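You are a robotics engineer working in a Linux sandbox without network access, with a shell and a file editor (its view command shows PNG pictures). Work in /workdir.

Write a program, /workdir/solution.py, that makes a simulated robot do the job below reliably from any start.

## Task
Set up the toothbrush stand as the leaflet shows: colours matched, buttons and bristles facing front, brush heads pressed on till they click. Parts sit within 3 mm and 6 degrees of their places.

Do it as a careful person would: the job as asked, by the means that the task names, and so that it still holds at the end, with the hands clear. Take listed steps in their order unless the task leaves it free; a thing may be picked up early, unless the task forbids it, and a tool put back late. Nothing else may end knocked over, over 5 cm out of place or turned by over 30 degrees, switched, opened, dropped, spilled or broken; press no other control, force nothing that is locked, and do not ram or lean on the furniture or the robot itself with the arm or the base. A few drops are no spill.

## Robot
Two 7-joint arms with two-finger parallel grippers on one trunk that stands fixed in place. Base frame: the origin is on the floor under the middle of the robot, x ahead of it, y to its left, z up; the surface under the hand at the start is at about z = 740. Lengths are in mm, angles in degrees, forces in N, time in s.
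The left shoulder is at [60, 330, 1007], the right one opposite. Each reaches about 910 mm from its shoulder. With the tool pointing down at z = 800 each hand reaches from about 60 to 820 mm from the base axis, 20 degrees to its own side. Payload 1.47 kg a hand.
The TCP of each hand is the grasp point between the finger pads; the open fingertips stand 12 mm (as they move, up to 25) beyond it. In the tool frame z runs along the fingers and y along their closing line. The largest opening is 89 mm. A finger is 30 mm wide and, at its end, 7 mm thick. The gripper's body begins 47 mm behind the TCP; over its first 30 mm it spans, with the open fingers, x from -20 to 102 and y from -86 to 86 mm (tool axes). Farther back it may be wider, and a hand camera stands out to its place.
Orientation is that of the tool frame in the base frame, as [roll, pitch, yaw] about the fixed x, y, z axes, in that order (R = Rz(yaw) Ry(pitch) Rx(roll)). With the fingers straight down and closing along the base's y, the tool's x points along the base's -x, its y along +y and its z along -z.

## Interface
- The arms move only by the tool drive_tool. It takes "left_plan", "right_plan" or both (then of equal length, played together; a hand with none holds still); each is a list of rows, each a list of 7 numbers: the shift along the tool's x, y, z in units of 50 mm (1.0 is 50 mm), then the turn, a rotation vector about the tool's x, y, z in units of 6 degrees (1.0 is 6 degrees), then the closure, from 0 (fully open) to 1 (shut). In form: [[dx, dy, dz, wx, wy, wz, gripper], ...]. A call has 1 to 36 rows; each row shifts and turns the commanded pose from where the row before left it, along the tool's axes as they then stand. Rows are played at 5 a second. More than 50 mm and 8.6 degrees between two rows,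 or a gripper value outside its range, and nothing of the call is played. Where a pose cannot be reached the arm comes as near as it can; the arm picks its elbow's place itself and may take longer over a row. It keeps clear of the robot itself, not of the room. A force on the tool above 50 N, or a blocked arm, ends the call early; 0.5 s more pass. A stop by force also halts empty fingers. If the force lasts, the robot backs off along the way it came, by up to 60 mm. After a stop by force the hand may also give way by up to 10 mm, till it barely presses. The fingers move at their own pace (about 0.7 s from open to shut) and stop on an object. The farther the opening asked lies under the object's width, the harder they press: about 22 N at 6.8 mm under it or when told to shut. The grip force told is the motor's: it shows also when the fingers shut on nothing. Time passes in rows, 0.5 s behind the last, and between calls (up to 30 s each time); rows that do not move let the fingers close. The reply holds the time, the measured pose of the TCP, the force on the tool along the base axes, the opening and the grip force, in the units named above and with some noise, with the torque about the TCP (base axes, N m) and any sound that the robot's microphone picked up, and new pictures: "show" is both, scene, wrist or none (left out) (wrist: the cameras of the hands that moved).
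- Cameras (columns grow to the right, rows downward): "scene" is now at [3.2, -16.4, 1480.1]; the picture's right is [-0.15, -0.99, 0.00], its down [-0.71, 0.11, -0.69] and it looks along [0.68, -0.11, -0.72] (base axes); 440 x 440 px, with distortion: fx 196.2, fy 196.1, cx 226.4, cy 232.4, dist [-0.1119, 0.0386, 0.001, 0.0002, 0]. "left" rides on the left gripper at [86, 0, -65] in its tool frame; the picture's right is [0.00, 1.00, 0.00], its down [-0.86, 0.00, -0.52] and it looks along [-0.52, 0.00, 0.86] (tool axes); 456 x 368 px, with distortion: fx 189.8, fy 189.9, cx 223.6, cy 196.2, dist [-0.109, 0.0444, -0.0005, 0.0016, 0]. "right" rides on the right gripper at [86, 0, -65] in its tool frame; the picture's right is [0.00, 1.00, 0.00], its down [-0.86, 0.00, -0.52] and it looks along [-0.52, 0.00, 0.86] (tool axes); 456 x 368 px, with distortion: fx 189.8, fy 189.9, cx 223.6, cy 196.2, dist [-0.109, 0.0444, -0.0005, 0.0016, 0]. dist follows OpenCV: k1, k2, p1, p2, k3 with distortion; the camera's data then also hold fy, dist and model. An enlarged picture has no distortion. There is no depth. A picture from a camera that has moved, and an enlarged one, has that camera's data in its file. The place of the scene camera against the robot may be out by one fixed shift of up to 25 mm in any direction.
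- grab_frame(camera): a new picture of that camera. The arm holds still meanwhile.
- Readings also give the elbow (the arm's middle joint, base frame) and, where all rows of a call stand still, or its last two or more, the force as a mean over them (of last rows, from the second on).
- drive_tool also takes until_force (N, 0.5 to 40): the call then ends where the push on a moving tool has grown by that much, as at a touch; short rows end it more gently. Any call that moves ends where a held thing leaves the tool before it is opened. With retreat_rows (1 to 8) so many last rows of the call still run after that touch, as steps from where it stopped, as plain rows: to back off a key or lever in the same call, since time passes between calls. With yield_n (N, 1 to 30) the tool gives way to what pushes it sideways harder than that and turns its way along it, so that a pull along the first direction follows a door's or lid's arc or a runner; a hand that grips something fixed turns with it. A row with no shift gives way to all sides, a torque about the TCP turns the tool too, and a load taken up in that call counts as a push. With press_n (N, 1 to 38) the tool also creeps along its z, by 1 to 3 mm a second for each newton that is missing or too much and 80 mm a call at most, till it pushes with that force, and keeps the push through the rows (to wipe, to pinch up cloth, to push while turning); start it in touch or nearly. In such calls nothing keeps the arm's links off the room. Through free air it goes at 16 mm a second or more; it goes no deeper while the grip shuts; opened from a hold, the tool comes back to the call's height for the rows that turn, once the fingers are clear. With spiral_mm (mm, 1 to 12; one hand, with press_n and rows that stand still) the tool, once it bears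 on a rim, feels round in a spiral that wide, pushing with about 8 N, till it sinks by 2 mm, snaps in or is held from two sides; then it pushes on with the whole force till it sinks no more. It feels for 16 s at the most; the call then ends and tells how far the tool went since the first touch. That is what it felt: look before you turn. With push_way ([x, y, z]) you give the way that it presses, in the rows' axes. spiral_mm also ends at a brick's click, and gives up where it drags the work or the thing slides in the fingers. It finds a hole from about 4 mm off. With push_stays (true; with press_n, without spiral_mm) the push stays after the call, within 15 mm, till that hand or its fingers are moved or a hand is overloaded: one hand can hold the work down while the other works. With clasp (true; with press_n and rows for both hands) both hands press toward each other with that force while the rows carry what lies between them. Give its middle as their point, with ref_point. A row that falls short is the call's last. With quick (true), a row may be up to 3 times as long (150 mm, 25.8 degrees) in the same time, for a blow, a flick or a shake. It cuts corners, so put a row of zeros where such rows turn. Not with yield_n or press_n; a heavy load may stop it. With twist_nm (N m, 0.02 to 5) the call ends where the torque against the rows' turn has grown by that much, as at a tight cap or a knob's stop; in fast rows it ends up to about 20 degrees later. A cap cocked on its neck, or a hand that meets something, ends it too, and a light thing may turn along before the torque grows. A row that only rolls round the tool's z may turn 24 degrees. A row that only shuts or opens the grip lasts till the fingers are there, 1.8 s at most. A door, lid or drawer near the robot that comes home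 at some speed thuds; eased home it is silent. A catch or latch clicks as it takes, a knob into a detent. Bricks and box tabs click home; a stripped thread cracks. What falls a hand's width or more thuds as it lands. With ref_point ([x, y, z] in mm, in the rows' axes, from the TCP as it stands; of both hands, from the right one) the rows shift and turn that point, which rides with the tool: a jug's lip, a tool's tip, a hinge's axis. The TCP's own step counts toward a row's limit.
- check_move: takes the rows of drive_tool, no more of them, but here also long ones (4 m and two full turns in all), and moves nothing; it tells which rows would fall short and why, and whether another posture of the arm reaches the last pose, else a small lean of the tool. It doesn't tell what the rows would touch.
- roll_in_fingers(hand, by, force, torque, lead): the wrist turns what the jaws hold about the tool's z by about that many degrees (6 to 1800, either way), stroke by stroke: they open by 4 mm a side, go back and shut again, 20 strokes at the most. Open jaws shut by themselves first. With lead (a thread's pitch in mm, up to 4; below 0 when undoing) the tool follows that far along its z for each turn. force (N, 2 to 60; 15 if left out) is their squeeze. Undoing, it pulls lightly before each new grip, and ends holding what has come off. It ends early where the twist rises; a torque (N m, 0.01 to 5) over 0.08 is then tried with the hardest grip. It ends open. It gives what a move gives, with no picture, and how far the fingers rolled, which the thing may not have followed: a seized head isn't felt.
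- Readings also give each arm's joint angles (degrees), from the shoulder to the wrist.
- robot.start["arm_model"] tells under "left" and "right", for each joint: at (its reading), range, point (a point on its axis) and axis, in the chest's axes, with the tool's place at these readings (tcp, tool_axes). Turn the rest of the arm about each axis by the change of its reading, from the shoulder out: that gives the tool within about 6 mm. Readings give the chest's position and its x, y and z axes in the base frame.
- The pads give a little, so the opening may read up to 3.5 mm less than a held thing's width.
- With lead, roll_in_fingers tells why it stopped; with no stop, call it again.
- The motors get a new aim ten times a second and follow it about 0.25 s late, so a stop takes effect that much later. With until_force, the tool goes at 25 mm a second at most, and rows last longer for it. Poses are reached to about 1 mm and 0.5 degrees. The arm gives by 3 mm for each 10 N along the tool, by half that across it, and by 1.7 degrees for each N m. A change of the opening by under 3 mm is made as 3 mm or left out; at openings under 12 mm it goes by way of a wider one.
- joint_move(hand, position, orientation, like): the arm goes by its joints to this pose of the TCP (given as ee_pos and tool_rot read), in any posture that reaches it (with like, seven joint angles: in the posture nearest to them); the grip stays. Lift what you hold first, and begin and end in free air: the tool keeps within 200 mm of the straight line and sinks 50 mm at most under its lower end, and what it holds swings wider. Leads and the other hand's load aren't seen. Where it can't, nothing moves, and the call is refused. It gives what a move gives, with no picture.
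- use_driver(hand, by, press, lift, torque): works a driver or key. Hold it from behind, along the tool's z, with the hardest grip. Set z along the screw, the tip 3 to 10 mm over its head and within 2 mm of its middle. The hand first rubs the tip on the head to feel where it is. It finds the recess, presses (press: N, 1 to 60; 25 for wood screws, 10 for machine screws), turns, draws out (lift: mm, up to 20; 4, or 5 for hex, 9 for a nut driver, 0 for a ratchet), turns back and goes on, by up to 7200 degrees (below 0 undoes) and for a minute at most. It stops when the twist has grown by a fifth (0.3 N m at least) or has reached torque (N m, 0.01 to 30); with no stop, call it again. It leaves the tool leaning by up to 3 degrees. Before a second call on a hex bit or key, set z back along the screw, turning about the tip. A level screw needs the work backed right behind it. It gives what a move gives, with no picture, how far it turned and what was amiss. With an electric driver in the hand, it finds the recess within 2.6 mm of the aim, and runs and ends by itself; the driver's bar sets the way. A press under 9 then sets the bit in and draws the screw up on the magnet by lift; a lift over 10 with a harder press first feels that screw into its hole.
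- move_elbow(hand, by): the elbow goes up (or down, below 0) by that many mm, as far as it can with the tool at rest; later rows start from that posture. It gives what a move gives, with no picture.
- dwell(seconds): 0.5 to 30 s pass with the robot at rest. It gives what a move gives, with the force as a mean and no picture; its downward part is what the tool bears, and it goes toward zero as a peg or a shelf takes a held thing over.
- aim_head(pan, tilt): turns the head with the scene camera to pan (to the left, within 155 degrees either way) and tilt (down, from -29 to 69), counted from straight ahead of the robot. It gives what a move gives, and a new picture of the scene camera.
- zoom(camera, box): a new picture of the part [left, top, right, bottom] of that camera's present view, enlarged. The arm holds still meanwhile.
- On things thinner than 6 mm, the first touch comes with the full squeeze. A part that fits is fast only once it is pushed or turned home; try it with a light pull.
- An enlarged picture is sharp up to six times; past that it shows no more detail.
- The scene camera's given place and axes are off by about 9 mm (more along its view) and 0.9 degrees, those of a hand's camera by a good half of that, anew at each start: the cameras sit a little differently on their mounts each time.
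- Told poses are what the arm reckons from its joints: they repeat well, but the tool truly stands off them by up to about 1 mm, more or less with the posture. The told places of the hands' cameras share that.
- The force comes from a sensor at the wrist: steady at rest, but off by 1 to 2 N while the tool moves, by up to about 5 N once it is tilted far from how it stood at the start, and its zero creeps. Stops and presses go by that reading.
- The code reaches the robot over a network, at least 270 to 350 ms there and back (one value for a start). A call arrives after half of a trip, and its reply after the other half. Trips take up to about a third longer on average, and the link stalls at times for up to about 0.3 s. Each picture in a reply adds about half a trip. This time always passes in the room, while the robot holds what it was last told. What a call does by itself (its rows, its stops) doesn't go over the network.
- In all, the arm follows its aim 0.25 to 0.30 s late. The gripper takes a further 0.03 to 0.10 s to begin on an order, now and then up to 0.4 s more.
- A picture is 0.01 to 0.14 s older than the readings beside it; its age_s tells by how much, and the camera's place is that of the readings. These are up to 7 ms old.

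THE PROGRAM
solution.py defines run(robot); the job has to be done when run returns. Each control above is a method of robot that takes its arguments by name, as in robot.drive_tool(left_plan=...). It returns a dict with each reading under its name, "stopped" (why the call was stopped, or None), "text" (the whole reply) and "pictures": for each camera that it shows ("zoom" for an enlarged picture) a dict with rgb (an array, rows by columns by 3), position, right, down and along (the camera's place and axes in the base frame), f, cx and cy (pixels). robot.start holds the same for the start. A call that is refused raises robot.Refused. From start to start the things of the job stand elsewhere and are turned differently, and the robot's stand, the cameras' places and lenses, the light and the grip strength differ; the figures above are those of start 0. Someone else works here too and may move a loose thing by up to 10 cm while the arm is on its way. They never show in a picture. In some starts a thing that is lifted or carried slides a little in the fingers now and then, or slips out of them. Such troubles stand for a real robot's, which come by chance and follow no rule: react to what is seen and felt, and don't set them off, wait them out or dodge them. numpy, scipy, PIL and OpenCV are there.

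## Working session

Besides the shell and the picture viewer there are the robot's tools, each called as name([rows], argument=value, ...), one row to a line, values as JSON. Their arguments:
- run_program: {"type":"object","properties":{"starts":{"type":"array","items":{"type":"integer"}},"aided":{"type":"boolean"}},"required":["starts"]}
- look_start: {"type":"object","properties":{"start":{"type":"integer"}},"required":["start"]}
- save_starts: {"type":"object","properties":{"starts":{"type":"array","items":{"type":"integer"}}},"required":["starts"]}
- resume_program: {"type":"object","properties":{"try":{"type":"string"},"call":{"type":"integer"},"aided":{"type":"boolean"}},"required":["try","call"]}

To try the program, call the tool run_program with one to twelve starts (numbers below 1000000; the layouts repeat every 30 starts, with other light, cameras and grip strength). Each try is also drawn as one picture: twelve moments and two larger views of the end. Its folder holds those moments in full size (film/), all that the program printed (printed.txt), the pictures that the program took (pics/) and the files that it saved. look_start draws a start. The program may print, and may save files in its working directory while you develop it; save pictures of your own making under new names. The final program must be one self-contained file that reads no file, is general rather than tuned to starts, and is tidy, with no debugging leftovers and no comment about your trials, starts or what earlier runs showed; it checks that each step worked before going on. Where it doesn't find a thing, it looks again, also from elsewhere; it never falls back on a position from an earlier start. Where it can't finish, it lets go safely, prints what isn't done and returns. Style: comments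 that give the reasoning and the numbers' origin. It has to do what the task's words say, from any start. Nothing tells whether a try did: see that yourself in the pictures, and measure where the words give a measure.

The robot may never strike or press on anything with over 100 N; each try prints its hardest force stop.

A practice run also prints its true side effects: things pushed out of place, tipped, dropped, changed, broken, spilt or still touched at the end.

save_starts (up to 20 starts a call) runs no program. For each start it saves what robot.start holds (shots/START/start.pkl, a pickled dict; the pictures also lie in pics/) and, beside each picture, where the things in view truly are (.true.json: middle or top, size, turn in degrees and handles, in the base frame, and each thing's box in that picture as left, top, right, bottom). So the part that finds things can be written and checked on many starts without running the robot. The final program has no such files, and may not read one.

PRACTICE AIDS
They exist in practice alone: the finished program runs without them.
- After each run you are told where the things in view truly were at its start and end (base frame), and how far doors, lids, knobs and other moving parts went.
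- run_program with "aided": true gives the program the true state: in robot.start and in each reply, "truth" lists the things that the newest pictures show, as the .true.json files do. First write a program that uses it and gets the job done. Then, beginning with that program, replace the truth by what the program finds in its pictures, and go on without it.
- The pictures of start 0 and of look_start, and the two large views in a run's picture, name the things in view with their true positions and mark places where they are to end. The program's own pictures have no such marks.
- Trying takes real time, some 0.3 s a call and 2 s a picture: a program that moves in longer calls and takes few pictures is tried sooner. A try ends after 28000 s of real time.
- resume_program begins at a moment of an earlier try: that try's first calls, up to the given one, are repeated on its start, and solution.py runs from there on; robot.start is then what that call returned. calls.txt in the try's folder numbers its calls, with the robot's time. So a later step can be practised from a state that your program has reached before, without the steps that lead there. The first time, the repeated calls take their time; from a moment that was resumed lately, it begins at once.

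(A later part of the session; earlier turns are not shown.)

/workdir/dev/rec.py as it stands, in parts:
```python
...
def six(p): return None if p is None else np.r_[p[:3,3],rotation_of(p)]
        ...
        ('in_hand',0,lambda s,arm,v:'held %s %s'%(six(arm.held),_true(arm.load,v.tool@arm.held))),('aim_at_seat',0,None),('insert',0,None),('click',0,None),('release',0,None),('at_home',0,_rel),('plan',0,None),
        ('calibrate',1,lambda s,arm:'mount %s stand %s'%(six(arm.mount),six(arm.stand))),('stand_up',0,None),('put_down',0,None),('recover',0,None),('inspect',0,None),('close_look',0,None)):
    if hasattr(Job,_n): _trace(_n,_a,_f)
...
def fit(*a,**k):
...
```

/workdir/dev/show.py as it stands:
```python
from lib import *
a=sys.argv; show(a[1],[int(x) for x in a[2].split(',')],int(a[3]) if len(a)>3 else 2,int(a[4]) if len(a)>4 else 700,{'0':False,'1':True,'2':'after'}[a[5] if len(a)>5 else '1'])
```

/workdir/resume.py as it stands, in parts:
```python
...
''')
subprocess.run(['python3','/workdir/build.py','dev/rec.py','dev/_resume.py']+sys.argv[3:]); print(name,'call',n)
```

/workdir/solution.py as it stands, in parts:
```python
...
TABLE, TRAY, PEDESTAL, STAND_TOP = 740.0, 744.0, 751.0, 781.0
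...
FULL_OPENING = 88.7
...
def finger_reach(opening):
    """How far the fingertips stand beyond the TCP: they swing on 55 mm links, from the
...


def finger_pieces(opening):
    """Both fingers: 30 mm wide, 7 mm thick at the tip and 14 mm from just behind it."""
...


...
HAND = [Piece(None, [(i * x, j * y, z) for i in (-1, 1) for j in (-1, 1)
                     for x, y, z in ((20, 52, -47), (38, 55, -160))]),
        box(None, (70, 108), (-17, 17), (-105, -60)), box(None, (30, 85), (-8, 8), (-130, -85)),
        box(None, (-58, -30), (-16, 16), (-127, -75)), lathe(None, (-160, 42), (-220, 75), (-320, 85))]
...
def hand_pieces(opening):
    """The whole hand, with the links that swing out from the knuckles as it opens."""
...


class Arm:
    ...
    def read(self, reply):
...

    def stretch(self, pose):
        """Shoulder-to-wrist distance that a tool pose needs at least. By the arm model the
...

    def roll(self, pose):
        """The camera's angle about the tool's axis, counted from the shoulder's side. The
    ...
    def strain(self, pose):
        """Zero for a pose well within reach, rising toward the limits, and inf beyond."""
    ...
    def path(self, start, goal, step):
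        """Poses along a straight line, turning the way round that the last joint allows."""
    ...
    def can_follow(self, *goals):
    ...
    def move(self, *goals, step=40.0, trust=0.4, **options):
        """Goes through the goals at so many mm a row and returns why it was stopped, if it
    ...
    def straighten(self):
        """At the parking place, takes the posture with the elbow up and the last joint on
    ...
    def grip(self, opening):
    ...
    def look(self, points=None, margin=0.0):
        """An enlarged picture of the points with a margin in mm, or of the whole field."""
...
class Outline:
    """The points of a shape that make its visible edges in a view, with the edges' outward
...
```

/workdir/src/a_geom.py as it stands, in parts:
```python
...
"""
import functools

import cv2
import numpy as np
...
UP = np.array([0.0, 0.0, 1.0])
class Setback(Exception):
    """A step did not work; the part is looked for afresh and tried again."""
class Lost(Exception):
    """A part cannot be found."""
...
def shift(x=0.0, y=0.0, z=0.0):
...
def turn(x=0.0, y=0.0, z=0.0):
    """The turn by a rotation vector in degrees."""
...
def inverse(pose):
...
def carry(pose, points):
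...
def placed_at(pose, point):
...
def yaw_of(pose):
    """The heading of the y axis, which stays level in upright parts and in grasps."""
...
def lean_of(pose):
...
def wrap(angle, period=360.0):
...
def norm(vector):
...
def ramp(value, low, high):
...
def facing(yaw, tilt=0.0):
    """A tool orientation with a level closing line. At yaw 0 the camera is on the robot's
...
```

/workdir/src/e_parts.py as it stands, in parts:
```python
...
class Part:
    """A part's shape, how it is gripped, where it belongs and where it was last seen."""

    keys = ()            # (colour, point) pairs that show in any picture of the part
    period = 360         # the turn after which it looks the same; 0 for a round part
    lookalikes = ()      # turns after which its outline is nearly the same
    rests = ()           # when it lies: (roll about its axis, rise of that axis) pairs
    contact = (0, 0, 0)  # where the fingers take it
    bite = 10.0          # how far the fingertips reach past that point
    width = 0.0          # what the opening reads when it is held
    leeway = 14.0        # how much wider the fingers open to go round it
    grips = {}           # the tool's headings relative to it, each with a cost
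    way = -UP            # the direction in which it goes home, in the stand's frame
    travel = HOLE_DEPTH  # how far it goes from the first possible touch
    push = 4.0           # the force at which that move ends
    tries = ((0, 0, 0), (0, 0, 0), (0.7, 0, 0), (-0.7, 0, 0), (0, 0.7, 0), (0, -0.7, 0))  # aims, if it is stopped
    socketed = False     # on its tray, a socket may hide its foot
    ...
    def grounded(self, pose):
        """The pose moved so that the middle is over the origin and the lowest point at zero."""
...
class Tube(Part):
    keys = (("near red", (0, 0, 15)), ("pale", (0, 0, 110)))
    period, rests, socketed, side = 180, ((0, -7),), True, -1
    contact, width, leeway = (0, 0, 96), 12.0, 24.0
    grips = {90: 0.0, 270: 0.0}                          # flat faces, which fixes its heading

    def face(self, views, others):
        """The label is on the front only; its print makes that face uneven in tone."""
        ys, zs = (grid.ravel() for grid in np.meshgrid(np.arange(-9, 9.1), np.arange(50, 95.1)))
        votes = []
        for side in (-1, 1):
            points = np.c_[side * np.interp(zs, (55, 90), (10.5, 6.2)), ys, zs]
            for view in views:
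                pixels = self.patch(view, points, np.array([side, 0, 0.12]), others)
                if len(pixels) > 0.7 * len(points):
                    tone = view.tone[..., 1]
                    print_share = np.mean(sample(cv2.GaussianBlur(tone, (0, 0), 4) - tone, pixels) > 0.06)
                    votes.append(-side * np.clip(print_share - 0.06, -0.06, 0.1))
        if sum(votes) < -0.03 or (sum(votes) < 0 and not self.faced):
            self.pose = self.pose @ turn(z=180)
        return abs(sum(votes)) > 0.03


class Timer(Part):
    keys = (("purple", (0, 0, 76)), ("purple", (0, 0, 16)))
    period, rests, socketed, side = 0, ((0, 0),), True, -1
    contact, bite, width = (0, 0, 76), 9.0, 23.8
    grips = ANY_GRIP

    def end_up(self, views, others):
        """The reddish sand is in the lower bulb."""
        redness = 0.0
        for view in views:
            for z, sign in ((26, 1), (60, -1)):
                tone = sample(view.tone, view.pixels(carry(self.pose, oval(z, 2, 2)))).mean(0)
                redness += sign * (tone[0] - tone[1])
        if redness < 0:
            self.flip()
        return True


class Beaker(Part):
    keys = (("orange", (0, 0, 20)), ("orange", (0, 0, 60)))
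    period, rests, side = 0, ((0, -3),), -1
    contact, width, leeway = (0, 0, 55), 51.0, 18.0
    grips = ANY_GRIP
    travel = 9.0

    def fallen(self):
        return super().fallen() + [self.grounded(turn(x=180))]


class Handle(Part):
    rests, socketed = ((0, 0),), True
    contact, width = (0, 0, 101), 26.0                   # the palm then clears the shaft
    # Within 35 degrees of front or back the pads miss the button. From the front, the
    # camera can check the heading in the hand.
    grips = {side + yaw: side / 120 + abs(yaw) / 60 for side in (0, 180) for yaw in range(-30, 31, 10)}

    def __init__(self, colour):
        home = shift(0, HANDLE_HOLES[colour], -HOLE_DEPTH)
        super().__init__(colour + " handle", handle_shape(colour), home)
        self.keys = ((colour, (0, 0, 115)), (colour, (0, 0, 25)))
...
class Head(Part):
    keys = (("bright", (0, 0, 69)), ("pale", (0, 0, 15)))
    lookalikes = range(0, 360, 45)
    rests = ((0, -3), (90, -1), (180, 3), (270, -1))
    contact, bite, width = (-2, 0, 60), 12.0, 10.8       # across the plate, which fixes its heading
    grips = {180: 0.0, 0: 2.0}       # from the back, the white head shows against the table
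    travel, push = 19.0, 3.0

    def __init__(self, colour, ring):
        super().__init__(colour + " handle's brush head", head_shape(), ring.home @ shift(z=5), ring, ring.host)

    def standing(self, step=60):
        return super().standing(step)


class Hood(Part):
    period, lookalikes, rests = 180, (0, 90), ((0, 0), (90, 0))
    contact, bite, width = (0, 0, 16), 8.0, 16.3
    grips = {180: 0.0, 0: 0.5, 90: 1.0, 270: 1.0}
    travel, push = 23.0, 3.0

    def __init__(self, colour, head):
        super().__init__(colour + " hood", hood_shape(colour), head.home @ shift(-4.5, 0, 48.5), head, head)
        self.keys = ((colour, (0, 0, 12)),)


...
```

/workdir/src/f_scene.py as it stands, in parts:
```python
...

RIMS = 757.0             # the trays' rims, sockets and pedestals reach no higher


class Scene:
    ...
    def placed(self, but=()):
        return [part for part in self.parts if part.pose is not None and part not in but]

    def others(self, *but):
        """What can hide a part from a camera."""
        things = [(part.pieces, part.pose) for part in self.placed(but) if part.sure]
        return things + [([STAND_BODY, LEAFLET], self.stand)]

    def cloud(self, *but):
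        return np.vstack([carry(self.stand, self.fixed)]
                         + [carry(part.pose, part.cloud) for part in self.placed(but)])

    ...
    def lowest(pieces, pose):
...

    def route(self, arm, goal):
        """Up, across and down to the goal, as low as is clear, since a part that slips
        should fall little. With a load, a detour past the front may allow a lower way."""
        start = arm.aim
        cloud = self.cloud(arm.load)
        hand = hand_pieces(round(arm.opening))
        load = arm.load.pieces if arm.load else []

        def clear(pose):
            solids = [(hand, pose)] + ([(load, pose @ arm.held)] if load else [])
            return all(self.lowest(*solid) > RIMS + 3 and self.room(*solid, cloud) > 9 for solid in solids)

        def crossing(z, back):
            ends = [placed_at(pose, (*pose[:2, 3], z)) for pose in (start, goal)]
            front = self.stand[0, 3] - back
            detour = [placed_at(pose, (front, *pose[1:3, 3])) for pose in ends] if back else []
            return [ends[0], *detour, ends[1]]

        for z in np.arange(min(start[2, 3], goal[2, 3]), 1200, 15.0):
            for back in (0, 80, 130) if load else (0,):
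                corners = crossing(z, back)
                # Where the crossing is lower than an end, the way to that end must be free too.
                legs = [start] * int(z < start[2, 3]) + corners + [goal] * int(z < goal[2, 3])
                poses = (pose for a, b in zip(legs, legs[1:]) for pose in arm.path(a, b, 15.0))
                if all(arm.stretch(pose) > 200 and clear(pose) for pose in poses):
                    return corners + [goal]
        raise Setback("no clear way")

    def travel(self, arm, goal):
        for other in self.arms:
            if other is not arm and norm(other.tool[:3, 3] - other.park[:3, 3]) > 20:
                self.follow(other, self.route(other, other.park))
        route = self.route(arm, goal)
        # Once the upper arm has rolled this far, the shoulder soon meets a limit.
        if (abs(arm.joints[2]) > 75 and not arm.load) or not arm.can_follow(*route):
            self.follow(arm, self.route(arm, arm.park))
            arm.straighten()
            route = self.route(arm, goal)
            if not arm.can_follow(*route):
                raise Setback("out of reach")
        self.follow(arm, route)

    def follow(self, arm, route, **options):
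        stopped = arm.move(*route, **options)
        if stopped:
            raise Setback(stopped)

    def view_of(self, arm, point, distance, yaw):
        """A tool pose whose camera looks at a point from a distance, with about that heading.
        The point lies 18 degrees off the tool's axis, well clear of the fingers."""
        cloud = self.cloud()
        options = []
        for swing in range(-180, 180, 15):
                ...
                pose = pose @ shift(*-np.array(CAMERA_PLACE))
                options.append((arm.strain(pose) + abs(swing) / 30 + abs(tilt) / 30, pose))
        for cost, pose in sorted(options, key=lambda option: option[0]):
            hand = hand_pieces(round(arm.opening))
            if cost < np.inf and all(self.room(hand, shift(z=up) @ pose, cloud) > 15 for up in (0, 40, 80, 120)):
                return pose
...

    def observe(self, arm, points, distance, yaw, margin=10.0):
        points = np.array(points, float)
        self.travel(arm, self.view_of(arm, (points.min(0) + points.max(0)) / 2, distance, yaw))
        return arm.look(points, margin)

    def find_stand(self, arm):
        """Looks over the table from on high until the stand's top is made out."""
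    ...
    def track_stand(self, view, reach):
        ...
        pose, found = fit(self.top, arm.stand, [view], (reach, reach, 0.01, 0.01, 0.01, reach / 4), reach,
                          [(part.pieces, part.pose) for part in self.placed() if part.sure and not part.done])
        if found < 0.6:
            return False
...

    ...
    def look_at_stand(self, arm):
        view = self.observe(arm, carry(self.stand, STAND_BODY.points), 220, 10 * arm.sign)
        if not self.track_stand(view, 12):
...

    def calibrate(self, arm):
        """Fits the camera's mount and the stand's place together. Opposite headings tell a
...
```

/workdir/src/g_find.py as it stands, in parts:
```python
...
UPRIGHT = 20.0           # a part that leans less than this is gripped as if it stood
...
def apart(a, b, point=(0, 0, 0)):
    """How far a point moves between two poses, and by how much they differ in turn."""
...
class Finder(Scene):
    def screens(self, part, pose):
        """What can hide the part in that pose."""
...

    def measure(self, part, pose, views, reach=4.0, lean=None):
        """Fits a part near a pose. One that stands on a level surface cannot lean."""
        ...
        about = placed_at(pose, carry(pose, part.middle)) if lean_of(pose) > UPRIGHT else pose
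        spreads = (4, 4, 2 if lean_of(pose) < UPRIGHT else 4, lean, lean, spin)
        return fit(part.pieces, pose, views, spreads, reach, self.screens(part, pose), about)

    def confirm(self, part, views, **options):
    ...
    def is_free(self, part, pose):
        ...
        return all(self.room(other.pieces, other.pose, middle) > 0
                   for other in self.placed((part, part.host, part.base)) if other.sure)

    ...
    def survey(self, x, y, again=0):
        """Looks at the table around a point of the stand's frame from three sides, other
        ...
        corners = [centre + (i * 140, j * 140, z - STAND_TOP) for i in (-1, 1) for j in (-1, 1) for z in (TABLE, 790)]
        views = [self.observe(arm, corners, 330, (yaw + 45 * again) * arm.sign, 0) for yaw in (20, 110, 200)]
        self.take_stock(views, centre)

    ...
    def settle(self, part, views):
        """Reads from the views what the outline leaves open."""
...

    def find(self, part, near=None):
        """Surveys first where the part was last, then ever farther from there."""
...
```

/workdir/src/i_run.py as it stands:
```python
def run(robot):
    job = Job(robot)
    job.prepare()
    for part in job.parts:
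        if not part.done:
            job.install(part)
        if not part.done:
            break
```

```bash
cd /workdir && cut -c1-200 runs/012_start3/log.txt | tail -n 52; cd dev; python3 show.py 012_start3 18,19 2 700 2
```

```text
  < seek True pose [ 484.    -94.35  745.81    0.      0.03 -179.59] yaw -179.6 mine-true [-1.    0.63  2.31] dyaw -179.6 tilt 0 cpu 1.1
  > seek sand timer
  < seek True pose [ 407.88 -194.11  742.86    0.01    0.     -0.  ] yaw -0.0 mine-true [-1.12  0.88 -1.14] dyaw 22.0 tilt 0 
  > seek beaker
  < seek True pose [ 484.12 -243.52  744.63    0.02    0.03    0.  ] yaw 0.0 mine-true [-0.86  1.47  0.13] dyaw 0.0 tilt 0 
  > seek blue handle's brush head
  < seek False  cpu 2.4
  > seek drip pan
  < seek True pose [ 313.53 -174.14  745.4     0.01   -0.01   -0.13] yaw -0.1 mine-true [-1.47  0.82  1.41] dyaw -0.1 tilt 0 cpu 2.7
< survey None  cpu 6.7
> install drip pan
  > at_home drip pan
  < at_home False off seat [ -81.8  -289.73   -0.86    0.01    0.     -0.14] | off home [ -81.8  -289.73   -0.86    0.01    0.     -0.14] 
  > plan drip pan
  < plan (left,[-17.5   0.   27.5   0.  180.    0. ],[395.3  115.6  746.3    0.    -0.01   0.01])  
  > approach left drip pan
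    # 57 t 118.4 drive r 21  [ 350.1 -449.6 1080.4] F [-0.1 -0.2  0.1] w 88.8  
    # 59 t 125.4 drive l 24  [ 294.7 -174.2  801.2] F [-0.1  0.4 -0.1] w 32.0  
    view 17 call 60
    > confirm drip pan
      fit [ 1.81  0.1  -1.96 -0.02  0.06  0.09] 0.79
    < confirm True pose [ 315.34 -174.04  743.45   -0.01    0.05   -0.04] yaw -0.0 mine-true [ 0.35  0.94 -0.57] dyaw -0.0 tilt 0 
  < approach True  
  > pick left drip pan
    # 61 t 126.8 drive l 1  [ 298.5 -173.5  796.1] F [-0.1  0.2 -0.2] w 32.0  
    # 62 t 129.1 drive l 7 {'until_force': 4} [ 297.  -173.   770.5] F [0.  0.3 0.1] w 32.0  
    # 63 t 130.5 drive l 2  [ 297.3 -173.4  771.4] F [ 0.  -0.3  0.6] w 17.9  
  < pick None held [ -17.95    0.     28.01   -0.09 -179.75   -0.17] 
  # 65 t 133.8 drive l 10  [303.2 116.  774.4] F [-0.3  0.1 -0.6] w 17.9  
  > insert left drip pan
    > aim_at_seat left drip pan
      view 18 call 66
      > in_hand left
        fit [-0.19  0.53 -1.74  0.09  4.18  0.17] 0.98
      < in_hand True held [ -17.75    0.53   29.76   -0.34 -175.57   -0.03] mine-true [ 0.52  0.63 -0.71] dyaw 0.1 tilt 5 
      fit [ 0.11 -0.35  0.01  0.   -0.   -0.01] 0.21
    < aim_at_seat [377.01 115.49 774.59   0.37 175.56   0.02]  
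    # 67 t 135.5 drive l 1  [306.3 115.8 775.6] F [ 0.1  0.  -0.3] w 17.9  
    # 68 t 136.5 drive l 1  [308.7 115.9 775.5] F [-0.1  0.2 -0.5] w 17.9  
    # 69 t 137.5 drive l 1  [312.5 115.3 775.4] F [-0.2  0.1 -0.4] w 17.9  
    # 70 t 145.5 drive l 36 {'until_force': 4.0} [347.7 114.8 774.4] F [-0.1  0.2 -0.2] w 17.9  
    # 71 t 152.8 drive l 32 {'until_force': 4.0} [377.7 115.1 773.9] F [-0.6  0.1  0.2] w 17.9 stopped in row 32 (left hand): the force on the tool changed by as much as was asked; the commanded pose 
  > release left
    # 72 t 154.3 drive l 2  [377.7 115.1 773.9] F [0.  0.1 0.1] w 32.0  
    # 73 t 155.5 drive l 2  [377.2 114.4 804. ] F [0.2 0.1 0.3] w 32.0  
    # 75 t 158.1 drive l 7  [477.3 119.1 904.4] F [ 0.1  0.4 -0.4] w 32.0  
    view 19 call 76
    > confirm drip pan
      fit [-0.76  0.38 -4.45 -0.24 -0.62 -1.04] 0.48
    < confirm False pose [397.73 115.65 745.63   0.07  -0.07   0.13] yaw 0.1 mine-true [ 0.72  0.68 -0.35] dyaw 0.1 tilt 0 
  < release RAISED Setback('it did not stay')
cpu 26.529894354 t 158.1
```

View /workdir/tmp/t.png

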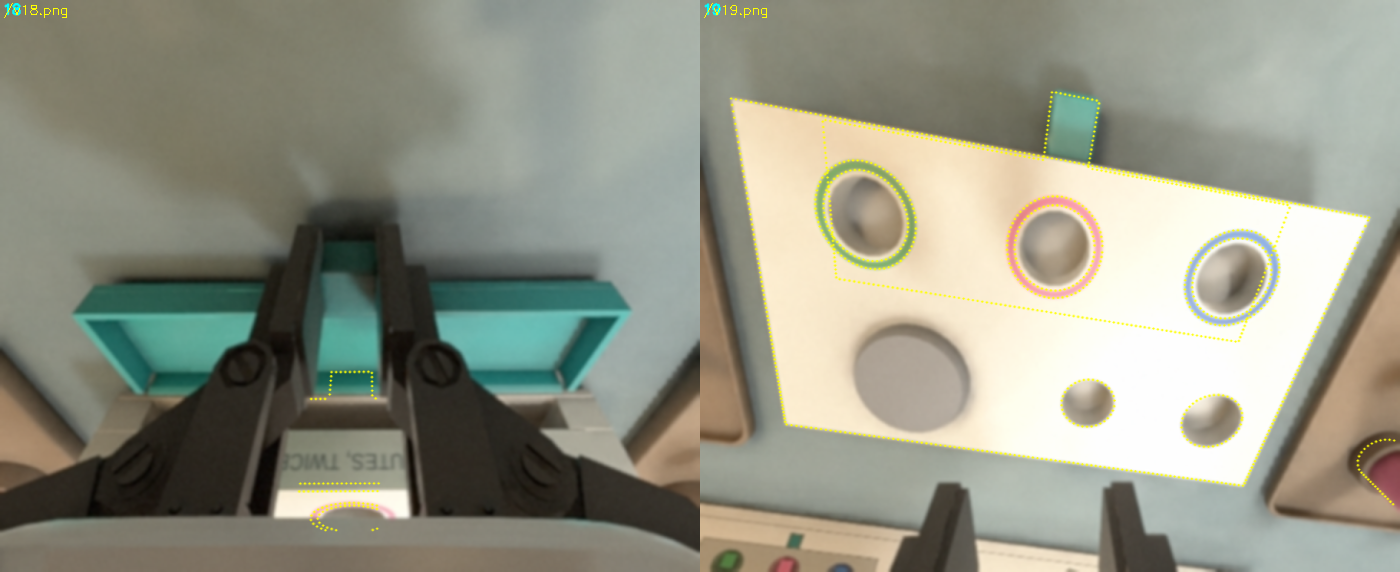

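```bash
cd /workdir && python3 - <<'EOF'
def sub(f,a,b,c=1):
    s=open(f).read(); assert a in s,(f,a); open(f,'w').write(s.replace(a,b,c))
f='src/f_scene.py'
sub(f,'''RIMS = 757.0             # the trays' rims, sockets and pedestals reach no higher
''','''RIMS = 757.0             # the trays' rims, sockets and pedestals reach no higher
CRUISE = 945.0           # from this height the fingers clear a handle, wherever it has been put
''')
s=open(f).read()
a=s.index('    def route('); b=s.index('    def travel(')
s=s[:a]+'''    def route(self, arm, goal):
        """Up, across and down to the goal. An empty hand crosses high. A load crosses as low
        as is clear, since a part that slips should fall little; a detour past the stand's
        front may allow a lower way."""
        start = arm.aim
        cloud = self.cloud(arm.load)
        hand = hand_pieces(round(arm.opening))
        load = arm.load.pieces if arm.load else []

        def clear(pose):
            solids = [(hand, pose)] + ([(load, pose @ arm.held)] if load else [])
            return arm.stretch(pose) > 200 and all(self.lowest(*solid) > RIMS + 3 and self.room(*solid, cloud) > 9
                                                   for solid in solids)

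        def crossing(z, ahead):
            ends = [placed_at(pose, (*pose[:2, 3], max(z, pose[2, 3]))) for pose in (start, goal)]
            if not ahead:
                return ends
            return [ends[0], *(placed_at(pose, (self.stand[0, 3] - ahead, pose[1, 3], z)) for pose in ends), ends[1]]

        hop = norm(start[:2, 3] - goal[:2, 3]) < 25
        for z in np.arange(min(start[2, 3], goal[2, 3]) if load or hop else CRUISE, 1200, 12.0):
            for ahead in (0, 80) if load else (0,):
                corners = crossing(z, ahead)
                if all(clear(pose) for a, b in zip(corners, corners[1:]) for pose in [a] + arm.path(a, b, 15.0)):
                    return corners + [goal]
        raise Setback("no clear way")

'''+s[b:]
s=s.replace('''    def view_of(self, arm, point, distance, yaw):
        """A tool pose whose camera looks at a point from a distance, with about that heading.
        The point lies 18 degrees off the tool's axis, well clear of the fingers."""''','''    def view_of(self, arm, point, distance, yaw, slant=0):
        """A tool pose whose camera looks at a point from a distance, with about that heading
        and tilt. The point lies 18 degrees off the tool's axis, well clear of the fingers."""''')
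s=s.replace("abs(swing) / 30 + abs(tilt) / 30, pose","abs(swing) / 30 + abs(tilt - slant) / 30, pose")
s=s.replace('''            if cost < np.inf and all(self.room(hand, shift(z=up) @ pose, cloud) > 15 for up in (0, 40, 80, 120)):''','''            if cost < np.inf and self.lowest(hand, pose) > RIMS + 25 and all(
                    self.room(hand, shift(z=up) @ pose, cloud) > 15 for up in (0, 40, 80, 120)):''')
s=s.replace('''    def observe(self, arm, points, distance, yaw, margin=10.0):''','''    def observe(self, arm, points, distance, yaw, slant=0, margin=10.0):''')
s=s.replace('''points.max(0)) / 2, distance, yaw))''','''points.max(0)) / 2, distance, yaw, slant))''')
s=s.replace('''STAND_BODY.points), 220, 10 * arm.sign)''','''STAND_BODY.points), 240, 10 * arm.sign, slant=30)''')
open(f,'w').write(s)

f='src/g_find.py'
sub(f,"(yaw + 45 * again) * arm.sign, 0) for","(yaw + 45 * again) * arm.sign, margin=0)\n                 for")
sub(f,'''    def measure(self, part, pose, views, reach=4.0, lean=None):''','''    def measure(self, part, pose, views, reach=4.0, lean=None, rise=2.0):''')
sub(f,'''(4, 4, 2 if lean_of(pose) < UPRIGHT else 4, lean''','''(4, 4, rise, lean''')
sub(f,'''    def find(self, part, near=None):''','''    def ground(self, part, views):
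        """One view leaves the distance vague, so the part is put on the level it stands on
        and fitted there. The tray is favoured over the table, which lies 4 mm lower."""
        bottom = self.lowest(part.pieces, part.pose)
        levels = [TABLE, TRAY, STAND_TOP] + [PEDESTAL] * isinstance(part, Ring)
        level = min(levels, key=lambda z: abs(z - bottom - 0.7))
        if abs(level - bottom) < 3.5:
            part.pose = self.measure(part, shift(z=level - bottom) @ part.pose, views, reach=3.0, rise=0.1)[0]

    def close_look(self, part):
        """Looks at one part from two sides, obliquely, to settle what a survey left open."""
        points = carry(part.pose, part.points)
        arm = self.arms[int(points[0, 1] > 0)]
        axis = part.pose[:3, 0 if lean_of(part.pose) < UPRIGHT or lean_of(part.pose) > 135 else 2]
        heading = np.degrees(np.arctan2(axis[1], axis[0]))
        views = [self.observe(arm, points, 150 + part.height / 2, heading + yaw, slant=15) for yaw in (0, 180)]
        if not self.confirm(part, views):
            raise Setback("it is no longer where it was")
        self.settle(part, views)

    def all_in_place(self, arm, centre):
        """Whether the loose parts around a point still stand where they were last seen."""
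        near = [part for part in self.placed() if part.sure and not part.done
                and norm(part.pose[:2, 3] - centre[:2]) < 170]
        view = arm.look(np.vstack([carry(part.pose, part.points) for part in near]), 8)
        for part in near:
            outline = Outline(part.pieces, part.pose, view, self.screens(part, part.pose))
            if len(outline.points) > 0.6 * outline.whole and self.measure(part, part.pose, [view], 3.0)[1] < 0.4:
                return False
        return True

    def survey_near(self, point, again=0):
        self.survey(*np.clip(carry(inverse(self.stand), point)[:2], (-90, -480), (20, 480)), again)

    def find(self, part, near=None):''')
open('src/h_job.py','w').write('''
# ---------------------------------------------------------------- the job: grips

GAP = 12.0               # how far short of its first touch a carried part stops


class Planner(Finder):
    def floor(self, part, pose):
        """The height of the surface that the fingers must not touch beside the part."""
        bottom = self.lowest(part.pieces, pose)
        return bottom if abs(bottom - STAND_TOP) < 4 else min(bottom, TRAY)

    def grasp(self, part, contact, attitude, width, bite):
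        """The tool's pose in the part's frame, raised where the fingers would touch down."""
        tool = shift(*carry(part.pose, contact)) @ attitude @ shift(z=bite - finger_reach(width))
        lift = self.floor(part, part.pose) + 0.7 - self.lowest(finger_pieces(width), tool)
        return inverse(part.pose) @ shift(z=max(lift, 0)) @ tool

    def crowding(self, tool, opening, cloud):
        """A cost for the hand's lack of room at a pose and on the way up from it."""
        hand = hand_pieces(round(opening))
        over_table = abs(tool[1, 3] - self.stand[1, 3]) < 60          # no tray lies before the stand
        if self.lowest(hand[2:], tool) < (TABLE + 8 if over_table else RIMS - 3):
            return np.inf
        room = min(self.room(hand, shift(z=up) @ tool, cloud) for up in (0, 15, 30, 50, 75, 100, 130))
        return 4 * ramp(room, 8, 0.5) if room > 0.5 else np.inf

    def plan(self, part, moves, opening):
        """Of the (cost, grasp, goals) moves, each goal a (cost, pose) pair, the easiest that
        an arm can make with room for its hand at both ends: (arm, grasp, goal), or None."""
        cloud = self.cloud(part, part.host)
        options = []
        for arm in self.arms:
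            for index, (cost, grasp, goals) in enumerate(moves):
                pick = part.pose @ grasp
                cost += arm.strain(pick) + arm.strain(shift(z=60) @ pick) + 0.7 * (arm.sign != part.side)
                if cost < np.inf and self.room(HAND, grasp, part.cloud) > 3:
                    for extra, goal in goals:
                        place = goal @ grasp
                        extra += abs(arm.roll(place) - arm.roll(pick)) / 200 + arm.strain(shift(z=35) @ place)
                        heapq.heappush(options, (cost + extra, len(options), False, arm, index, goal))
        at_pick, count, refusals = {}, len(options), 0
        while options and options[0][0] < np.inf and refusals < 12:
            cost, _, roomy, arm, index, goal = heapq.heappop(options)
            grasp = moves[index][1]
            pick, place = part.pose @ grasp, goal @ grasp
            if not roomy:        # the dear check is made only when the option's turn has come
                if index not in at_pick:
                    at_pick[index] = self.crowding(pick, opening, cloud)
                if at_pick[index] < np.inf:
                    count += 1
                    cost += at_pick[index] + self.crowding(place, opening, cloud)
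                    heapq.heappush(options, (cost, count, True, arm, index, goal))
                continue
            if abs(arm.joints[2]) > 75 or refusals == 4:
                self.straighten(arm)
            way = [shift(z=up) @ pose for pose, up in ((pick, 100), (pick, 0), (pick, 60), (place, 50), (place, 0))]
            if arm.can_follow(*way):
                return arm, grasp, goal
            refusals += 1
        return None

    def plan_home(self, part):
        period = 15 if not part.period else part.alike
        goals = [(0.0, self.seat(part) @ turn(z=yaw)) for yaw in range(0, 360, period)]
        attitude = placed_at(part.pose, (0, 0, 0))
        moves = [(cost + abs(tilt) / 10, self.grasp(part, part.contact, attitude @ facing(yaw, tilt), part.width, part.bite), goals)
                 for yaw, cost in part.grips.items() for tilt in range(-24, 25, 8)]
        return self.plan(part, moves, part.width + part.leeway + 2)

    def free_spots(self, part):
        """(cost, point) pairs on the bare table before the stand, clear of the pan's tab."""
        cloud = self.cloud(part)
        spots = carry(self.stand, [(x, y, TABLE - STAND_TOP) for x in (-105, -135) for y in (0, -50, 50)])
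        return [(2 * ramp(gap, 70, 30) + k / 20, spot) for k, spot in enumerate(spots)
                for gap in [norm(cloud[:, :2] - spot[:2]).min()] if gap > 30]

    def spot_goals(self, part, attitude, step=30):
        return [(cost, shift(*spot) @ part.grounded(turn(z=yaw) @ attitude))
                for cost, spot in self.free_spots(part) for yaw in range(0, 360, step)]

    def plan_stand_up(self, part):
        """A quarter turn about the closing line, with the hand tilted one way before and the
        other way after it. Where that is out of reach, the part is first laid elsewhere.
        Also returns the width across the grip."""
        axis = part.pose[:3, 2]
        attitude = placed_at(part.pose, (0, 0, 0))
        lying = lean_of(part.pose) < 135
        headings = [np.degrees(np.arctan2(axis[1], axis[0]))] if lying else yaw_of(part.pose) + np.arange(0, 360, 90)
        for quarter in (True, False):
            moves, widths = [], []
            for heading in headings:
                closing = turn(z=heading)[:3, 1]
                angle = 0 if not quarter else lean_of(part.pose) if lying else 90
                goals = self.spot_goals(part, turn(*-angle * closing) @ attitude)
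                band = part.cloud[np.abs(part.cloud[:, 2] - part.waist) < 12]
                widths.append(np.ptp(carry(attitude, band) @ closing))
                for tilt in (-30, -38, -45, -53, -60) if quarter else (0, -15, 15):
                    for flip in (0, 180):
                        tool = facing(heading, tilt) @ turn(z=flip)
                        grasp = self.grasp(part, (0, 0, part.waist), tool, widths[-1], 9.0)
                        # After the turn the fingers must not reach below the part either.
                        sunk = TABLE + 0.7 - self.lowest(finger_pieces(widths[-1]), goals[0][1] @ grasp)
                        grasp = inverse(goals[0][1]) @ shift(z=max(sunk, 0)) @ goals[0][1] @ grasp
                        moves.append((abs(tilt + 42 * quarter) / 20, grasp, goals))
            choice = self.plan(part, moves, max(widths) + 14)
            if choice:
                return *choice, max(widths)
        raise Setback("it lies where no grip has room")


# ---------------------------------------------------------------- the job: steps

class Job(Planner):
    def approach(self, arm, part, grasp, opening, wary):
        """Looks at the part from just above the grip. True if it lies as planned for."""
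        planned = part.pose
        tool = planned @ grasp
        top = carry(planned, part.points)[:, 2].max()
        above = shift(z=top + 18 - self.lowest(finger_pieces(opening), tool)) @ tool
        arm.closure = 1 - opening / FULL_OPENING
        if wary:
            self.travel(arm, placed_at(above, (*above[:2, 3], max(above[2, 3], self.route(arm, above)[-2][2, 3]))))
            if not self.all_in_place(arm, planned[:3, 3]):
                self.survey_near(planned[:3, 3])
                if not part.sure or apart(planned, part.pose, part.middle)[0] > 10:
                    raise Setback("it has been moved")
                return False
        self.travel(arm, above)
        views = [arm.look(carry(planned, part.points), 14)]
        if not self.confirm(part, views, reach=5.0):
            raise Setback("it is no longer where it was")
        self.settle(part, views)
        self.ground(part, views)
        distance, angle = apart(planned, part.pose, grasp[:3, 3])
        return distance < 6 and angle < 12

    def pick(self, arm, part, grasp, width):
        tool = part.pose @ grasp
        self.follow(arm, [placed_at(tool, (*tool[:2, 3], arm.aim[2, 3] - 5))])
        stopped = arm.move(tool, step=4, until_force=4)
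        if stopped and arm.tool[2, 3] - tool[2, 3] > 2.5:
            part.sure = False
            raise Setback("the fingers met something")
        arm.grip(0)
        if abs(arm.opening - width) > 3.5 + width / 20:
            part.sure = False
            raise Setback("the fingers closed on something else")
        held = inverse(arm.tool) @ part.pose
        arm.load, arm.held = part, shift(y=-carry(held, part.contact)[1]) @ held   # the fingers centre it
        part.pose, part.sure = None, False

    def in_hand(self, arm, view):
        """Measures the held part again: it may have slid or swung between the pads."""
        part = arm.load
        about = view.tool @ shift(z=finger_reach(arm.opening) - 8)
        spreads = (1.5, 0.3, 1.0, 0.5, 3, 2 if isinstance(part, Handle) else 0.2)
        best = 0.0
        for slide, swing in ((0, 0), (4, 0), (8, 0), (14, 0), (3, 9), (3, -9), (10, 9), (10, -9)):
            start = shift(z=-slide) @ about @ turn(y=swing) @ inverse(about) @ view.tool @ arm.held
            pose, found = fit(part.pieces, start, [view], spreads, 4, self.others(), about)
            if found > best + 0.05:
                best, held = found, inverse(view.tool) @ pose
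            if best > 0.85:
                break
        if best < 0.45:
            return False
        arm.held = held
        return True

    def aim_at_seat(self, arm, part, goal):
        """Measures the held part and its place in one picture, so that the errors of arm and
        camera drop out. Returns the tool's pose that puts the part in its place."""
        pose = arm.tool @ arm.held
        lower = part.points[part.points[:, 2] < part.contact[2] + 10]
        mouth = shift(*-part.travel * self.way(part)) @ goal
        points = np.vstack([carry(pose, lower), carry(pose, [part.contact]), mouth[:3, 3]]
                           + ([goal[:3, 3] - 12 * UP] if part.host else []))
        view = arm.look(points, 12 if part.host else 22)
        self.in_hand(arm, view)
        others = self.others(part.host) + [(part.pieces, view.tool @ arm.held)]
        if part.host:
            host = part.host
            about = placed_at(host.pose, goal[:3, 3])
            pose, found = fit(host.pieces, host.pose, [view], (1.5, 1.5, 0.2, 0.2, 0.2, 0.5), 2.5, others, about)
            if found > 0.3:
                host.pose = pose
            seat = self.seat(part)
        else:
            about = shift(*mouth[:3, 3])
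            stand, found = fit(self.top, arm.stand, [view], (0.7, 0.7, 0.1, 0.01, 0.01, 0.1), 1.5, others, about)
            seat = self.seat(part, stand if found > 0.3 else arm.stand)
        spin = yaw_of(view.tool @ arm.held) - yaw_of(seat)
        spin -= wrap(spin, part.alike) if part.period else 0
        return seat @ turn(z=spin) @ inverse(arm.held)

    def way(self, part):
        return self.stand[:3, :3] @ part.way

    def insert(self, arm, part, goal):
        way = self.way(part)
        for offset in part.tries:
            seated = shift(*offset) @ self.aim_at_seat(arm, part, goal)

            def short(by):
                return shift(*-by * way) @ seated

            def remaining():
                return (seated[:3, 3] - arm.tool[:3, 3]) @ way

            # Corrections under 0.7 mm are ignored by an arm at rest, so they are made on the way.
            for gap in (8, 5, 2):
                self.follow(arm, [short(part.travel + gap)], step=5, trust=0.5)
            stopped = arm.move(short(-2.5), step=1.0, until_force=part.push)
            self.check_hold(arm, stopped)
            if isinstance(part, Head) and remaining() < 10:
                self.click(arm, short, remaining)
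            if remaining() < 2.5:
                return
            self.follow(arm, [shift(*-(part.travel + GAP - remaining()) * way) @ arm.aim], step=8)
        raise Setback("it does not go in")

    def click(self, arm, short, remaining):
        arm.heard = ""
        for force in (12, 22, 32):
            self.check_hold(arm, arm.move(short(-12), step=0.6, until_force=force))
            if "click" in arm.heard:
                break

    def check_hold(self, arm, stopped):
        if stopped and "left the tool" in stopped:
            raise Setback(stopped)

    def release(self, arm, leeway, **options):
        """Lets go, rises and looks whether the part has stayed as it was held."""
        part = arm.load
        part.pose, part.sure = arm.tool @ arm.held, True
        arm.load = None
        arm.grip(arm.opening + leeway)
        top = carry(part.pose, part.points)[:, 2].max()
        rise = top + 18 - self.lowest(finger_pieces(arm.opening), arm.tool)
        self.follow(arm, [shift(z=rise) @ arm.aim], step=15)
        view = self.look_at_stand(arm) if isinstance(part, Pan) else arm.look(carry(part.pose, part.points), 14)
        if not self.confirm(part, [view], **options):
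            part.upset = True
            raise Setback("it did not stay")

    def set_down(self, arm, goal):
        """Carries the held part to a resting pose on the table and lowers it till it bears."""
        part = arm.load
        self.travel(arm, shift(z=22) @ goal @ inverse(arm.held))
        self.in_hand(arm, arm.look(carry(arm.tool @ arm.held, part.points), 12))
        tool = goal @ inverse(arm.held)
        self.follow(arm, [shift(z=10) @ tool], step=10)
        self.check_hold(arm, arm.move(shift(z=-4) @ tool, step=1.0, until_force=2.5))
        arm.held = inverse(arm.tool) @ placed_at(goal, (arm.tool @ arm.held)[:3, 3])
        self.release(arm, 16)

    def at_home(self, part):
        seat = self.seat(part)
        distance = apart(part.pose, placed_at(part.pose, seat[:3, 3]))[0]
        spin = abs(wrap(yaw_of(part.pose) - yaw_of(self.stand), part.alike)) if part.period else 0
        return distance < 2.4 and spin < 4.5 and lean_of(part.pose) < 4.5

    def stand_up(self, part):
        for attempt in range(4):
            arm, grasp, goal, width = self.plan_stand_up(part)
            if self.approach(arm, part, grasp, width + 12, wary=False):
                break
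        self.pick(arm, part, grasp, width)
        self.set_down(arm, goal)

    def bring_home(self, part):
        for attempt in range(4):
            choice = self.plan_home(part)
            if choice is None:
                raise Setback("no grip suits both its place and its seat")
            arm, grasp, goal = choice
            if self.approach(arm, part, grasp, part.width + part.leeway, wary=attempt == 0):
                break
        self.pick(arm, part, grasp, part.width)
        hover = shift(*-(part.travel + GAP) * self.way(part)) @ goal @ grasp
        way, left = self.way(part), hover[:3, 3] - arm.tool[:3, 3]
        if norm(np.cross(left, way)) < 8 and left @ way < 0:         # it is part way in
            self.follow(arm, [shift(*(left @ way) * way) @ arm.aim, hover], step=8)
        else:
            self.travel(arm, hover)
        self.insert(arm, part, goal)
        self.release(arm, part.leeway, lean=1.5)

    def recover(self, part):
        """Empties and raises the hands after a setback."""
        for arm in self.arms:
            if arm.load and arm.opening > 3:
                try:
                    pose = arm.tool @ arm.held
                    attitude = turn(z=yaw_of(pose)) if lean_of(pose) < UPRIGHT else placed_at(pose, (0, 0, 0))
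                    goals = self.spot_goals(part, attitude)
                    self.set_down(arm, min(goals, key=lambda goal: goal[0] + arm.strain(goal[1] @ inverse(arm.held))
                                           + apart(goal[1], pose)[1] / 100)[1])
                except Setback as setback:
                    print(f"{part.name}: {setback}")
            if arm.load:
                part.pose, part.upset = arm.tool @ arm.held, True
                arm.load = None
            if arm.closure == 1:
                arm.grip(arm.opening + 16)
            if arm.tool[2, 3] < CRUISE:
                arm.move(placed_at(arm.tool, (*arm.tool[:2, 3], CRUISE)), step=15)

    def install(self, part):
        for _ in range(10):
            try:
                if not part.sure:
                    self.find(part)
                if part.upset or not (part.faced or lean_of(part.pose) > UPRIGHT):
                    self.close_look(part)
                if lean_of(part.pose) > UPRIGHT:
                    self.stand_up(part)
                    continue
                if not self.at_home(part):
                    self.bring_home(part)
                if self.at_home(part):
                    part.done = True
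                    return
            except Setback as setback:
                print(f"{part.name}: {setback}")
                self.recover(part)

    def prepare(self):
        for arm in self.arms:
            self.follow(arm, [placed_at(arm.tool, (*arm.tool[:2, 3], 1080)), placed_at(arm.tool, arm.park[:3, 3])])
            arm.straighten()
        self.find_stand(self.arms[0])
        for arm in self.arms[::-1]:
            self.calibrate(arm)
            self.survey(-10, 290 * arm.sign)
''')
sub('src/a_geom.py','import functools\n','import functools\nimport heapq\n')
f='src/f_scene.py'
sub(f,'''            self.follow(arm, self.route(arm, arm.park))
            arm.straighten()
''','''            self.straighten(arm)
''')
sub(f,'''    def follow(self''','''    def straighten(self, arm):
        self.follow(arm, self.route(arm, arm.park))
        arm.straighten()

    def follow(self''')
sub(f,'''return [part for part in self.parts if part.pose is not None and part not in but]''','''return [part for part in self.parts if part.sure and part not in but]''')
sub(f,'''for part in self.placed(but) if part.sure]''','''for part in self.placed(but)]''')
sub(f,'''self.placed() if part.sure and not part.done''','''self.placed() if not part.done''')
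f='src/g_find.py'
sub(f,'''self.placed((part, part.host, part.base)) if other.sure)''','''self.placed((part, part.host, part.base)))''')
sub(f,'''self.placed() if part.sure and not part.done
                and norm''','''self.placed() if not part.done and norm''')
s=open(f).read(); a=s.index('    def find(self')
s=s[:a]+'''    def find(self, part):
        """Surveys first where the part was last, then ever farther from there."""
        areas = [(-10, 290), (-10, -290), (-70, 0), (-100, 480), (-100, -480), (170, 420), (170, -420)]
        last = carry(self.stand, (-10, 290 * part.side, 0)) if part.pose is None else part.pose[:3, 3]
        areas.sort(key=lambda area: norm(carry(self.stand, (*area, 0))[:2] - last[:2]))
        for again in range(2):
            for area in [None] + areas:
                try:
                    self.survey(*area, again) if area else self.survey_near(last, again)
                except Setback:
                    continue
                if part.sure:
                    return
                part.upset = True
        raise Lost("it is nowhere to be seen")
'''
open(f,'w').write(s)
f='src/e_parts.py'
sub(f,'''    lookalikes = () ''','''    alike = 360          # the turn after which it is in its place again
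    lookalikes = () ''')
sub(f,'''    bite = 10.0 ''','''    waist = 0.0          # how far up its axis they take it when it has fallen
    bite = 10.0 ''')
sub(f,'''    contact, width, leeway = (0, 0, 96), 12.0, 24.0''','''    contact, waist, width, leeway = (0, 0, 96), 45, 12.0, 24.0''')
sub(f,'''contact, bite, width = (0, 0, 76), 9.0, 23.8''','''contact, waist, bite, width = (0, 0, 76), 70, 9.0, 23.8''')
sub(f,'''contact, width, leeway = (0, 0, 55), 51.0, 18.0''','''contact, waist, width, leeway = (0, 0, 55), 45, 51.0, 18.0''')
sub(f,'''contact, width = (0, 0, 101), 26.0                   #''','''contact, waist, width = (0, 0, 101), 90, 26.0        #''')
sub(f,'''    contact, bite, width = (-2, 0, 60), 12.0, 10.8       #''','''    waist = 20
    contact, bite, width = (-2, 0, 60), 12.0, 10.8       #''')
sub(f,'''period, lookalikes, rests = 180, (0, 90), ((0, 0), (90, 0))
    contact, bite, width = (0, 0, 16), 8.0, 16.3''','''period, alike, lookalikes, rests = 180, 180, (0, 90), ((0, 0), (90, 0))
    contact, waist, bite, width = (0, 0, 16), 14, 8.0, 16.3''')
sub('dev/rec.py',"('close_look',0,None))","('close_look',0,None),('all_in_place',0,None),('ground',0,_pp),('set_down',0,None),('straighten',0,None),('look_at_stand',0,lambda s,arm:str(six(arm.stand))))")
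sub('src/i_run.py','''        if not part.done:
            break
''','')
sub('src/h_job.py','for _ in range(10):','for _ in range(3):')
EOF
python3 build.py dev/rec.py && python3 -m pyflakes solution.py 2>/dev/null | head; python3 -c "
import importlib.util as u,os
os.chdir('/tmp'); s=u.spec_from_file_location('s','/workdir/solution.py'); m=u.module_from_spec(s); s.loader.exec_module(m)"
```

```text
(no output)
```

run_program(starts=[3], aided=true)

```text
start 3: the program ran to its end; ended at 501 s after 264 calls; force stops 0; side effects: none; picture: runs/013_start3/film.png
truly, at the start (base frame, mm): toothbrush handle middle [515.0, 405.0, 821.0], turned -115.0 degrees; name ring middle [315.0, 325.0, 754.0], turned -90.0 degrees; bristle hood middle [400.0, 433.0, 756.0], turned 51.0 degrees; toothbrush handle middle [515.0, 325.0, 821.0], turned -75.0 degrees; name ring middle [315.0, 485.0, 754.0], turned -90.0 degrees; bristle hood middle [377.0, 325.0, 756.0], turned -90.0 degrees; toothbrush handle middle [515.0, 485.0, 821.0], turned -60.0 degrees; name ring middle [315.0, 405.0, 754.0], turned -90.0 degrees; bristle hood middle [377.0, 485.0, 756.0], turned -90.0 degrees; drip pan middle [334.0, -175.0, 751.0], turned -90.0 degrees; mint paste tube middle [485.0, -95.0, 806.0], turned -90.0 degrees; sand timer middle [409.0, -195.0, 787.0], turned -112.0 degrees; rinsing beaker middle [485.0, -245.0, 782.0], turned -90.0 degrees; click-on brush head middle [443.0, 485.0, 780.0], turned -90.0 degrees; click-on brush head middle [443.0, 405.0, 780.0], turned -90.0 degrees; click-on brush head middle [443.0, 325.0, 780.0], turned -90.0 degrees
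truly, at the end (base frame, mm): toothbrush handle middle [515.0, 405.0, 821.0], turned -115.0 degrees; name ring middle [315.0, 325.0, 754.0], turned -90.0 degrees; bristle hood middle [400.0, 433.0, 756.0], turned 51.0 degrees; toothbrush handle middle [515.0, 325.0, 821.0], turned -75.0 degrees; name ring middle [315.0, 485.0, 754.0], turned -90.0 degrees; bristle hood middle [377.0, 325.0, 756.0], turned -90.0 degrees; toothbrush handle middle [515.0, 485.0, 821.0], turned -60.0 degrees; name ring middle [315.0, 405.0, 754.0], turned -90.0 degrees; bristle hood middle [377.0, 485.0, 756.0], turned -90.0 degrees; drip pan middle [419.0, 116.0, 753.0], turned -90.0 degrees; mint paste tube middle [485.0, -95.0, 806.0], turned -90.0 degrees; sand timer middle [409.0, -195.0, 787.0], turned -112.0 degrees; rinsing beaker middle [485.0, -245.0, 782.0], turned -90.0 degrees; click-on brush head middle [443.0, 485.0, 780.0], turned -90.0 degrees; click-on brush head middle [443.0, 405.0, 780.0], turned -90.0 degrees; click-on brush head middle [443.0, 325.0, 780.0], turned -90.0 degrees
drip pan: it did not stay
Traceback (most recent call last):
  File "solution.py", line 1636, in run
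    try: _oldrun(robot)
         ~~~~~~~^^^^^^^
  File "solution.py", line 1541, in run
    job.install(part)
    ~~~~~~~~~~~^^^^^^
  File "solution.py", line 1632, in _install
    _STATES.append((part.name,_G['n'],_state(),[(a.closure,{k:v for k,v in a.lens.items() if k!='rgb'}) for a in self.arms])); return _oldinstall(self,part)
                                                                                                                                      ~~~~~~~~~~~^^^^^^^^^^^
  File "solution.py", line 1598, in new
    try: out=old(self,*a,**k)
             ~~~^^^^^^^^^^^^^
  File "solution.py", line 1511, in install
    self.find(part)
    ~~~~~~~~~^^^^^^
  File "solution.py", line 1598, in new
    try: out=old(self,*a,**k)
             ~~~^^^^^^^^^^^^^
  File "solution.py", line 1195, in find
    raise Lost("it is nowhere to be seen")
<run_path>.Lost: it is nowhere to be seen
```

```bash
cd /workdir && cut -c1-200 runs/013_start3/log.txt | awk '/> install drip/{p=1} p' | head -n 64 | tail -n 42; cd dev; python3 show.py 013_start3 20,21 2 700 1
```

```text
    # 67 t 125.0 drive l 2  [ 297.7 -173.6  771.6] F [-0.2  0.7  0. ] w 17.9  
  < pick None held [ -17.53    0.03   27.9    -0.12 -179.92    0.08] 
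  # 69 t 128.1 drive l 10  [303.4 115.7 774.2] F [ 0.7 -0.2 -0.4] w 17.9  
  > insert left drip pan
    > aim_at_seat left drip pan
      view 19 call 70
      > in_hand left
        fit [-0.98  0.35 -1.22  0.29  4.09  0.07] 0.98
      < in_hand True held [ -16.55    0.38   29.12   -0.23 -175.82    0.53] mine-true [ 0.36  0.1  -0.38] dyaw 0.1 tilt 4 
      fit [ 0.07 -0.18  0.01  0.   -0.   -0.01] 0.20
    < aim_at_seat [378.41 115.68 774.14   0.24 175.82  -0.53]  
    # 71 t 129.7 drive l 1  [307.4 115.4 774.9] F [ 0.   0.1 -0.3] w 17.9  
    # 72 t 130.7 drive l 1  [310.  116.2 774.8] F [ 0.   0.1 -0.4] w 17.9  
    # 73 t 131.8 drive l 1  [313.  116.1 775.2] F [-0.2  0.5 -0.5] w 17.9  
    # 74 t 135.0 drive l 36 {'until_force': 4.0} [321.8 115.9 775.3] F [-1.1  0.5 -0.9] w 17.9 stopped in row 12 (left hand): the force on the tool changed by as much as was asked; the commanded pose 
    # 75 t 136.4 drive l 3  [302.6 115.  774.9] F [ 0.1  0.2 -0.3] w 17.9  
    > aim_at_seat left drip pan
      view 20 call 76
      > in_hand left
        fit [ 1.15  0.15  0.1  -0.07 -0.23 -0.04] 0.98
      < in_hand True held [ -17.7     0.54   29.1    -0.18 -176.06    0.41] mine-true [0.31 1.01 0.19] dyaw 0.6 tilt 0 
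      fit [-0.55  0.2  -0.08 -0.    0.    0.01] 0.18
    < aim_at_seat [377.38 115.48 774.11   0.19 176.05  -0.42]  
    # 77 t 137.9 drive l 1  [306.5 115.6 776. ] F [ 0.   0.1 -0.5] w 17.9  
    # 78 t 138.9 drive l 1  [309.7 115.3 775.8] F [ 0.1  0.2 -0.5] w 17.9  
    # 79 t 140.0 drive l 1  [312.3 115.7 775.4] F [ 0.1  0.1 -0.4] w 17.9  
    # 80 t 143.4 drive l 36 {'until_force': 4.0} [321.8 115.9 775. ] F [-0.1  0.5 -1.4] w 17.9 stopped in row 13 (left hand): the force on the tool changed by as much as was asked; the commanded pose 
    # 81 t 144.8 drive l 3  [302.2 115.4 774.7] F [ 0.   0.2 -0.4] w 17.9  
    > aim_at_seat left drip pan
      view 21 call 82
      > in_hand left
        fit [-0.07  0.06 -0.25 -0.05  0.01 -0.08] 0.95
      < in_hand True held [ -17.61    0.6    29.34   -0.06 -176.05    0.33] mine-true [ 0.96  0.91 -0.06] dyaw 0.0 tilt 0 
      fit [-1.02  0.24 -0.12 -0.    0.    0.01] 0.20
    < aim_at_seat [377.44 115.38 774.36   0.07 176.04  -0.33]  
    # 83 t 146.3 drive l 1  [306.2 115.1 774.6] F [ 0.1  0.3 -0.5] w 17.9  
    # 84 t 147.4 drive l 1  [309.2 115.6 774.1] F [ 0.   0.  -0.8] w 17.9  
    # 85 t 148.4 drive l 1  [312.4 115.7 775.3] F [ 0.   0.1 -0.5] w 17.9  
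    # 86 t 156.4 drive l 36 {'until_force': 4.0} [348.4 114.9 773.8] F [0.  0.4 0.6] w 17.9  
    # 87 t 162.5 drive l 32 {'until_force': 4.0} [374.  114.7 773.7] F [0.4 0.4 0.6] w 17.9 stopped in row 26 (left hand): the force on the tool changed by as much as was asked; the commanded pose now
    # 88 t 165.1 drive l 9  [301.7 115.1 772.8] F [ 0.   0.3 -0.5] w 17.9  
    > aim_at_seat left drip pan
```

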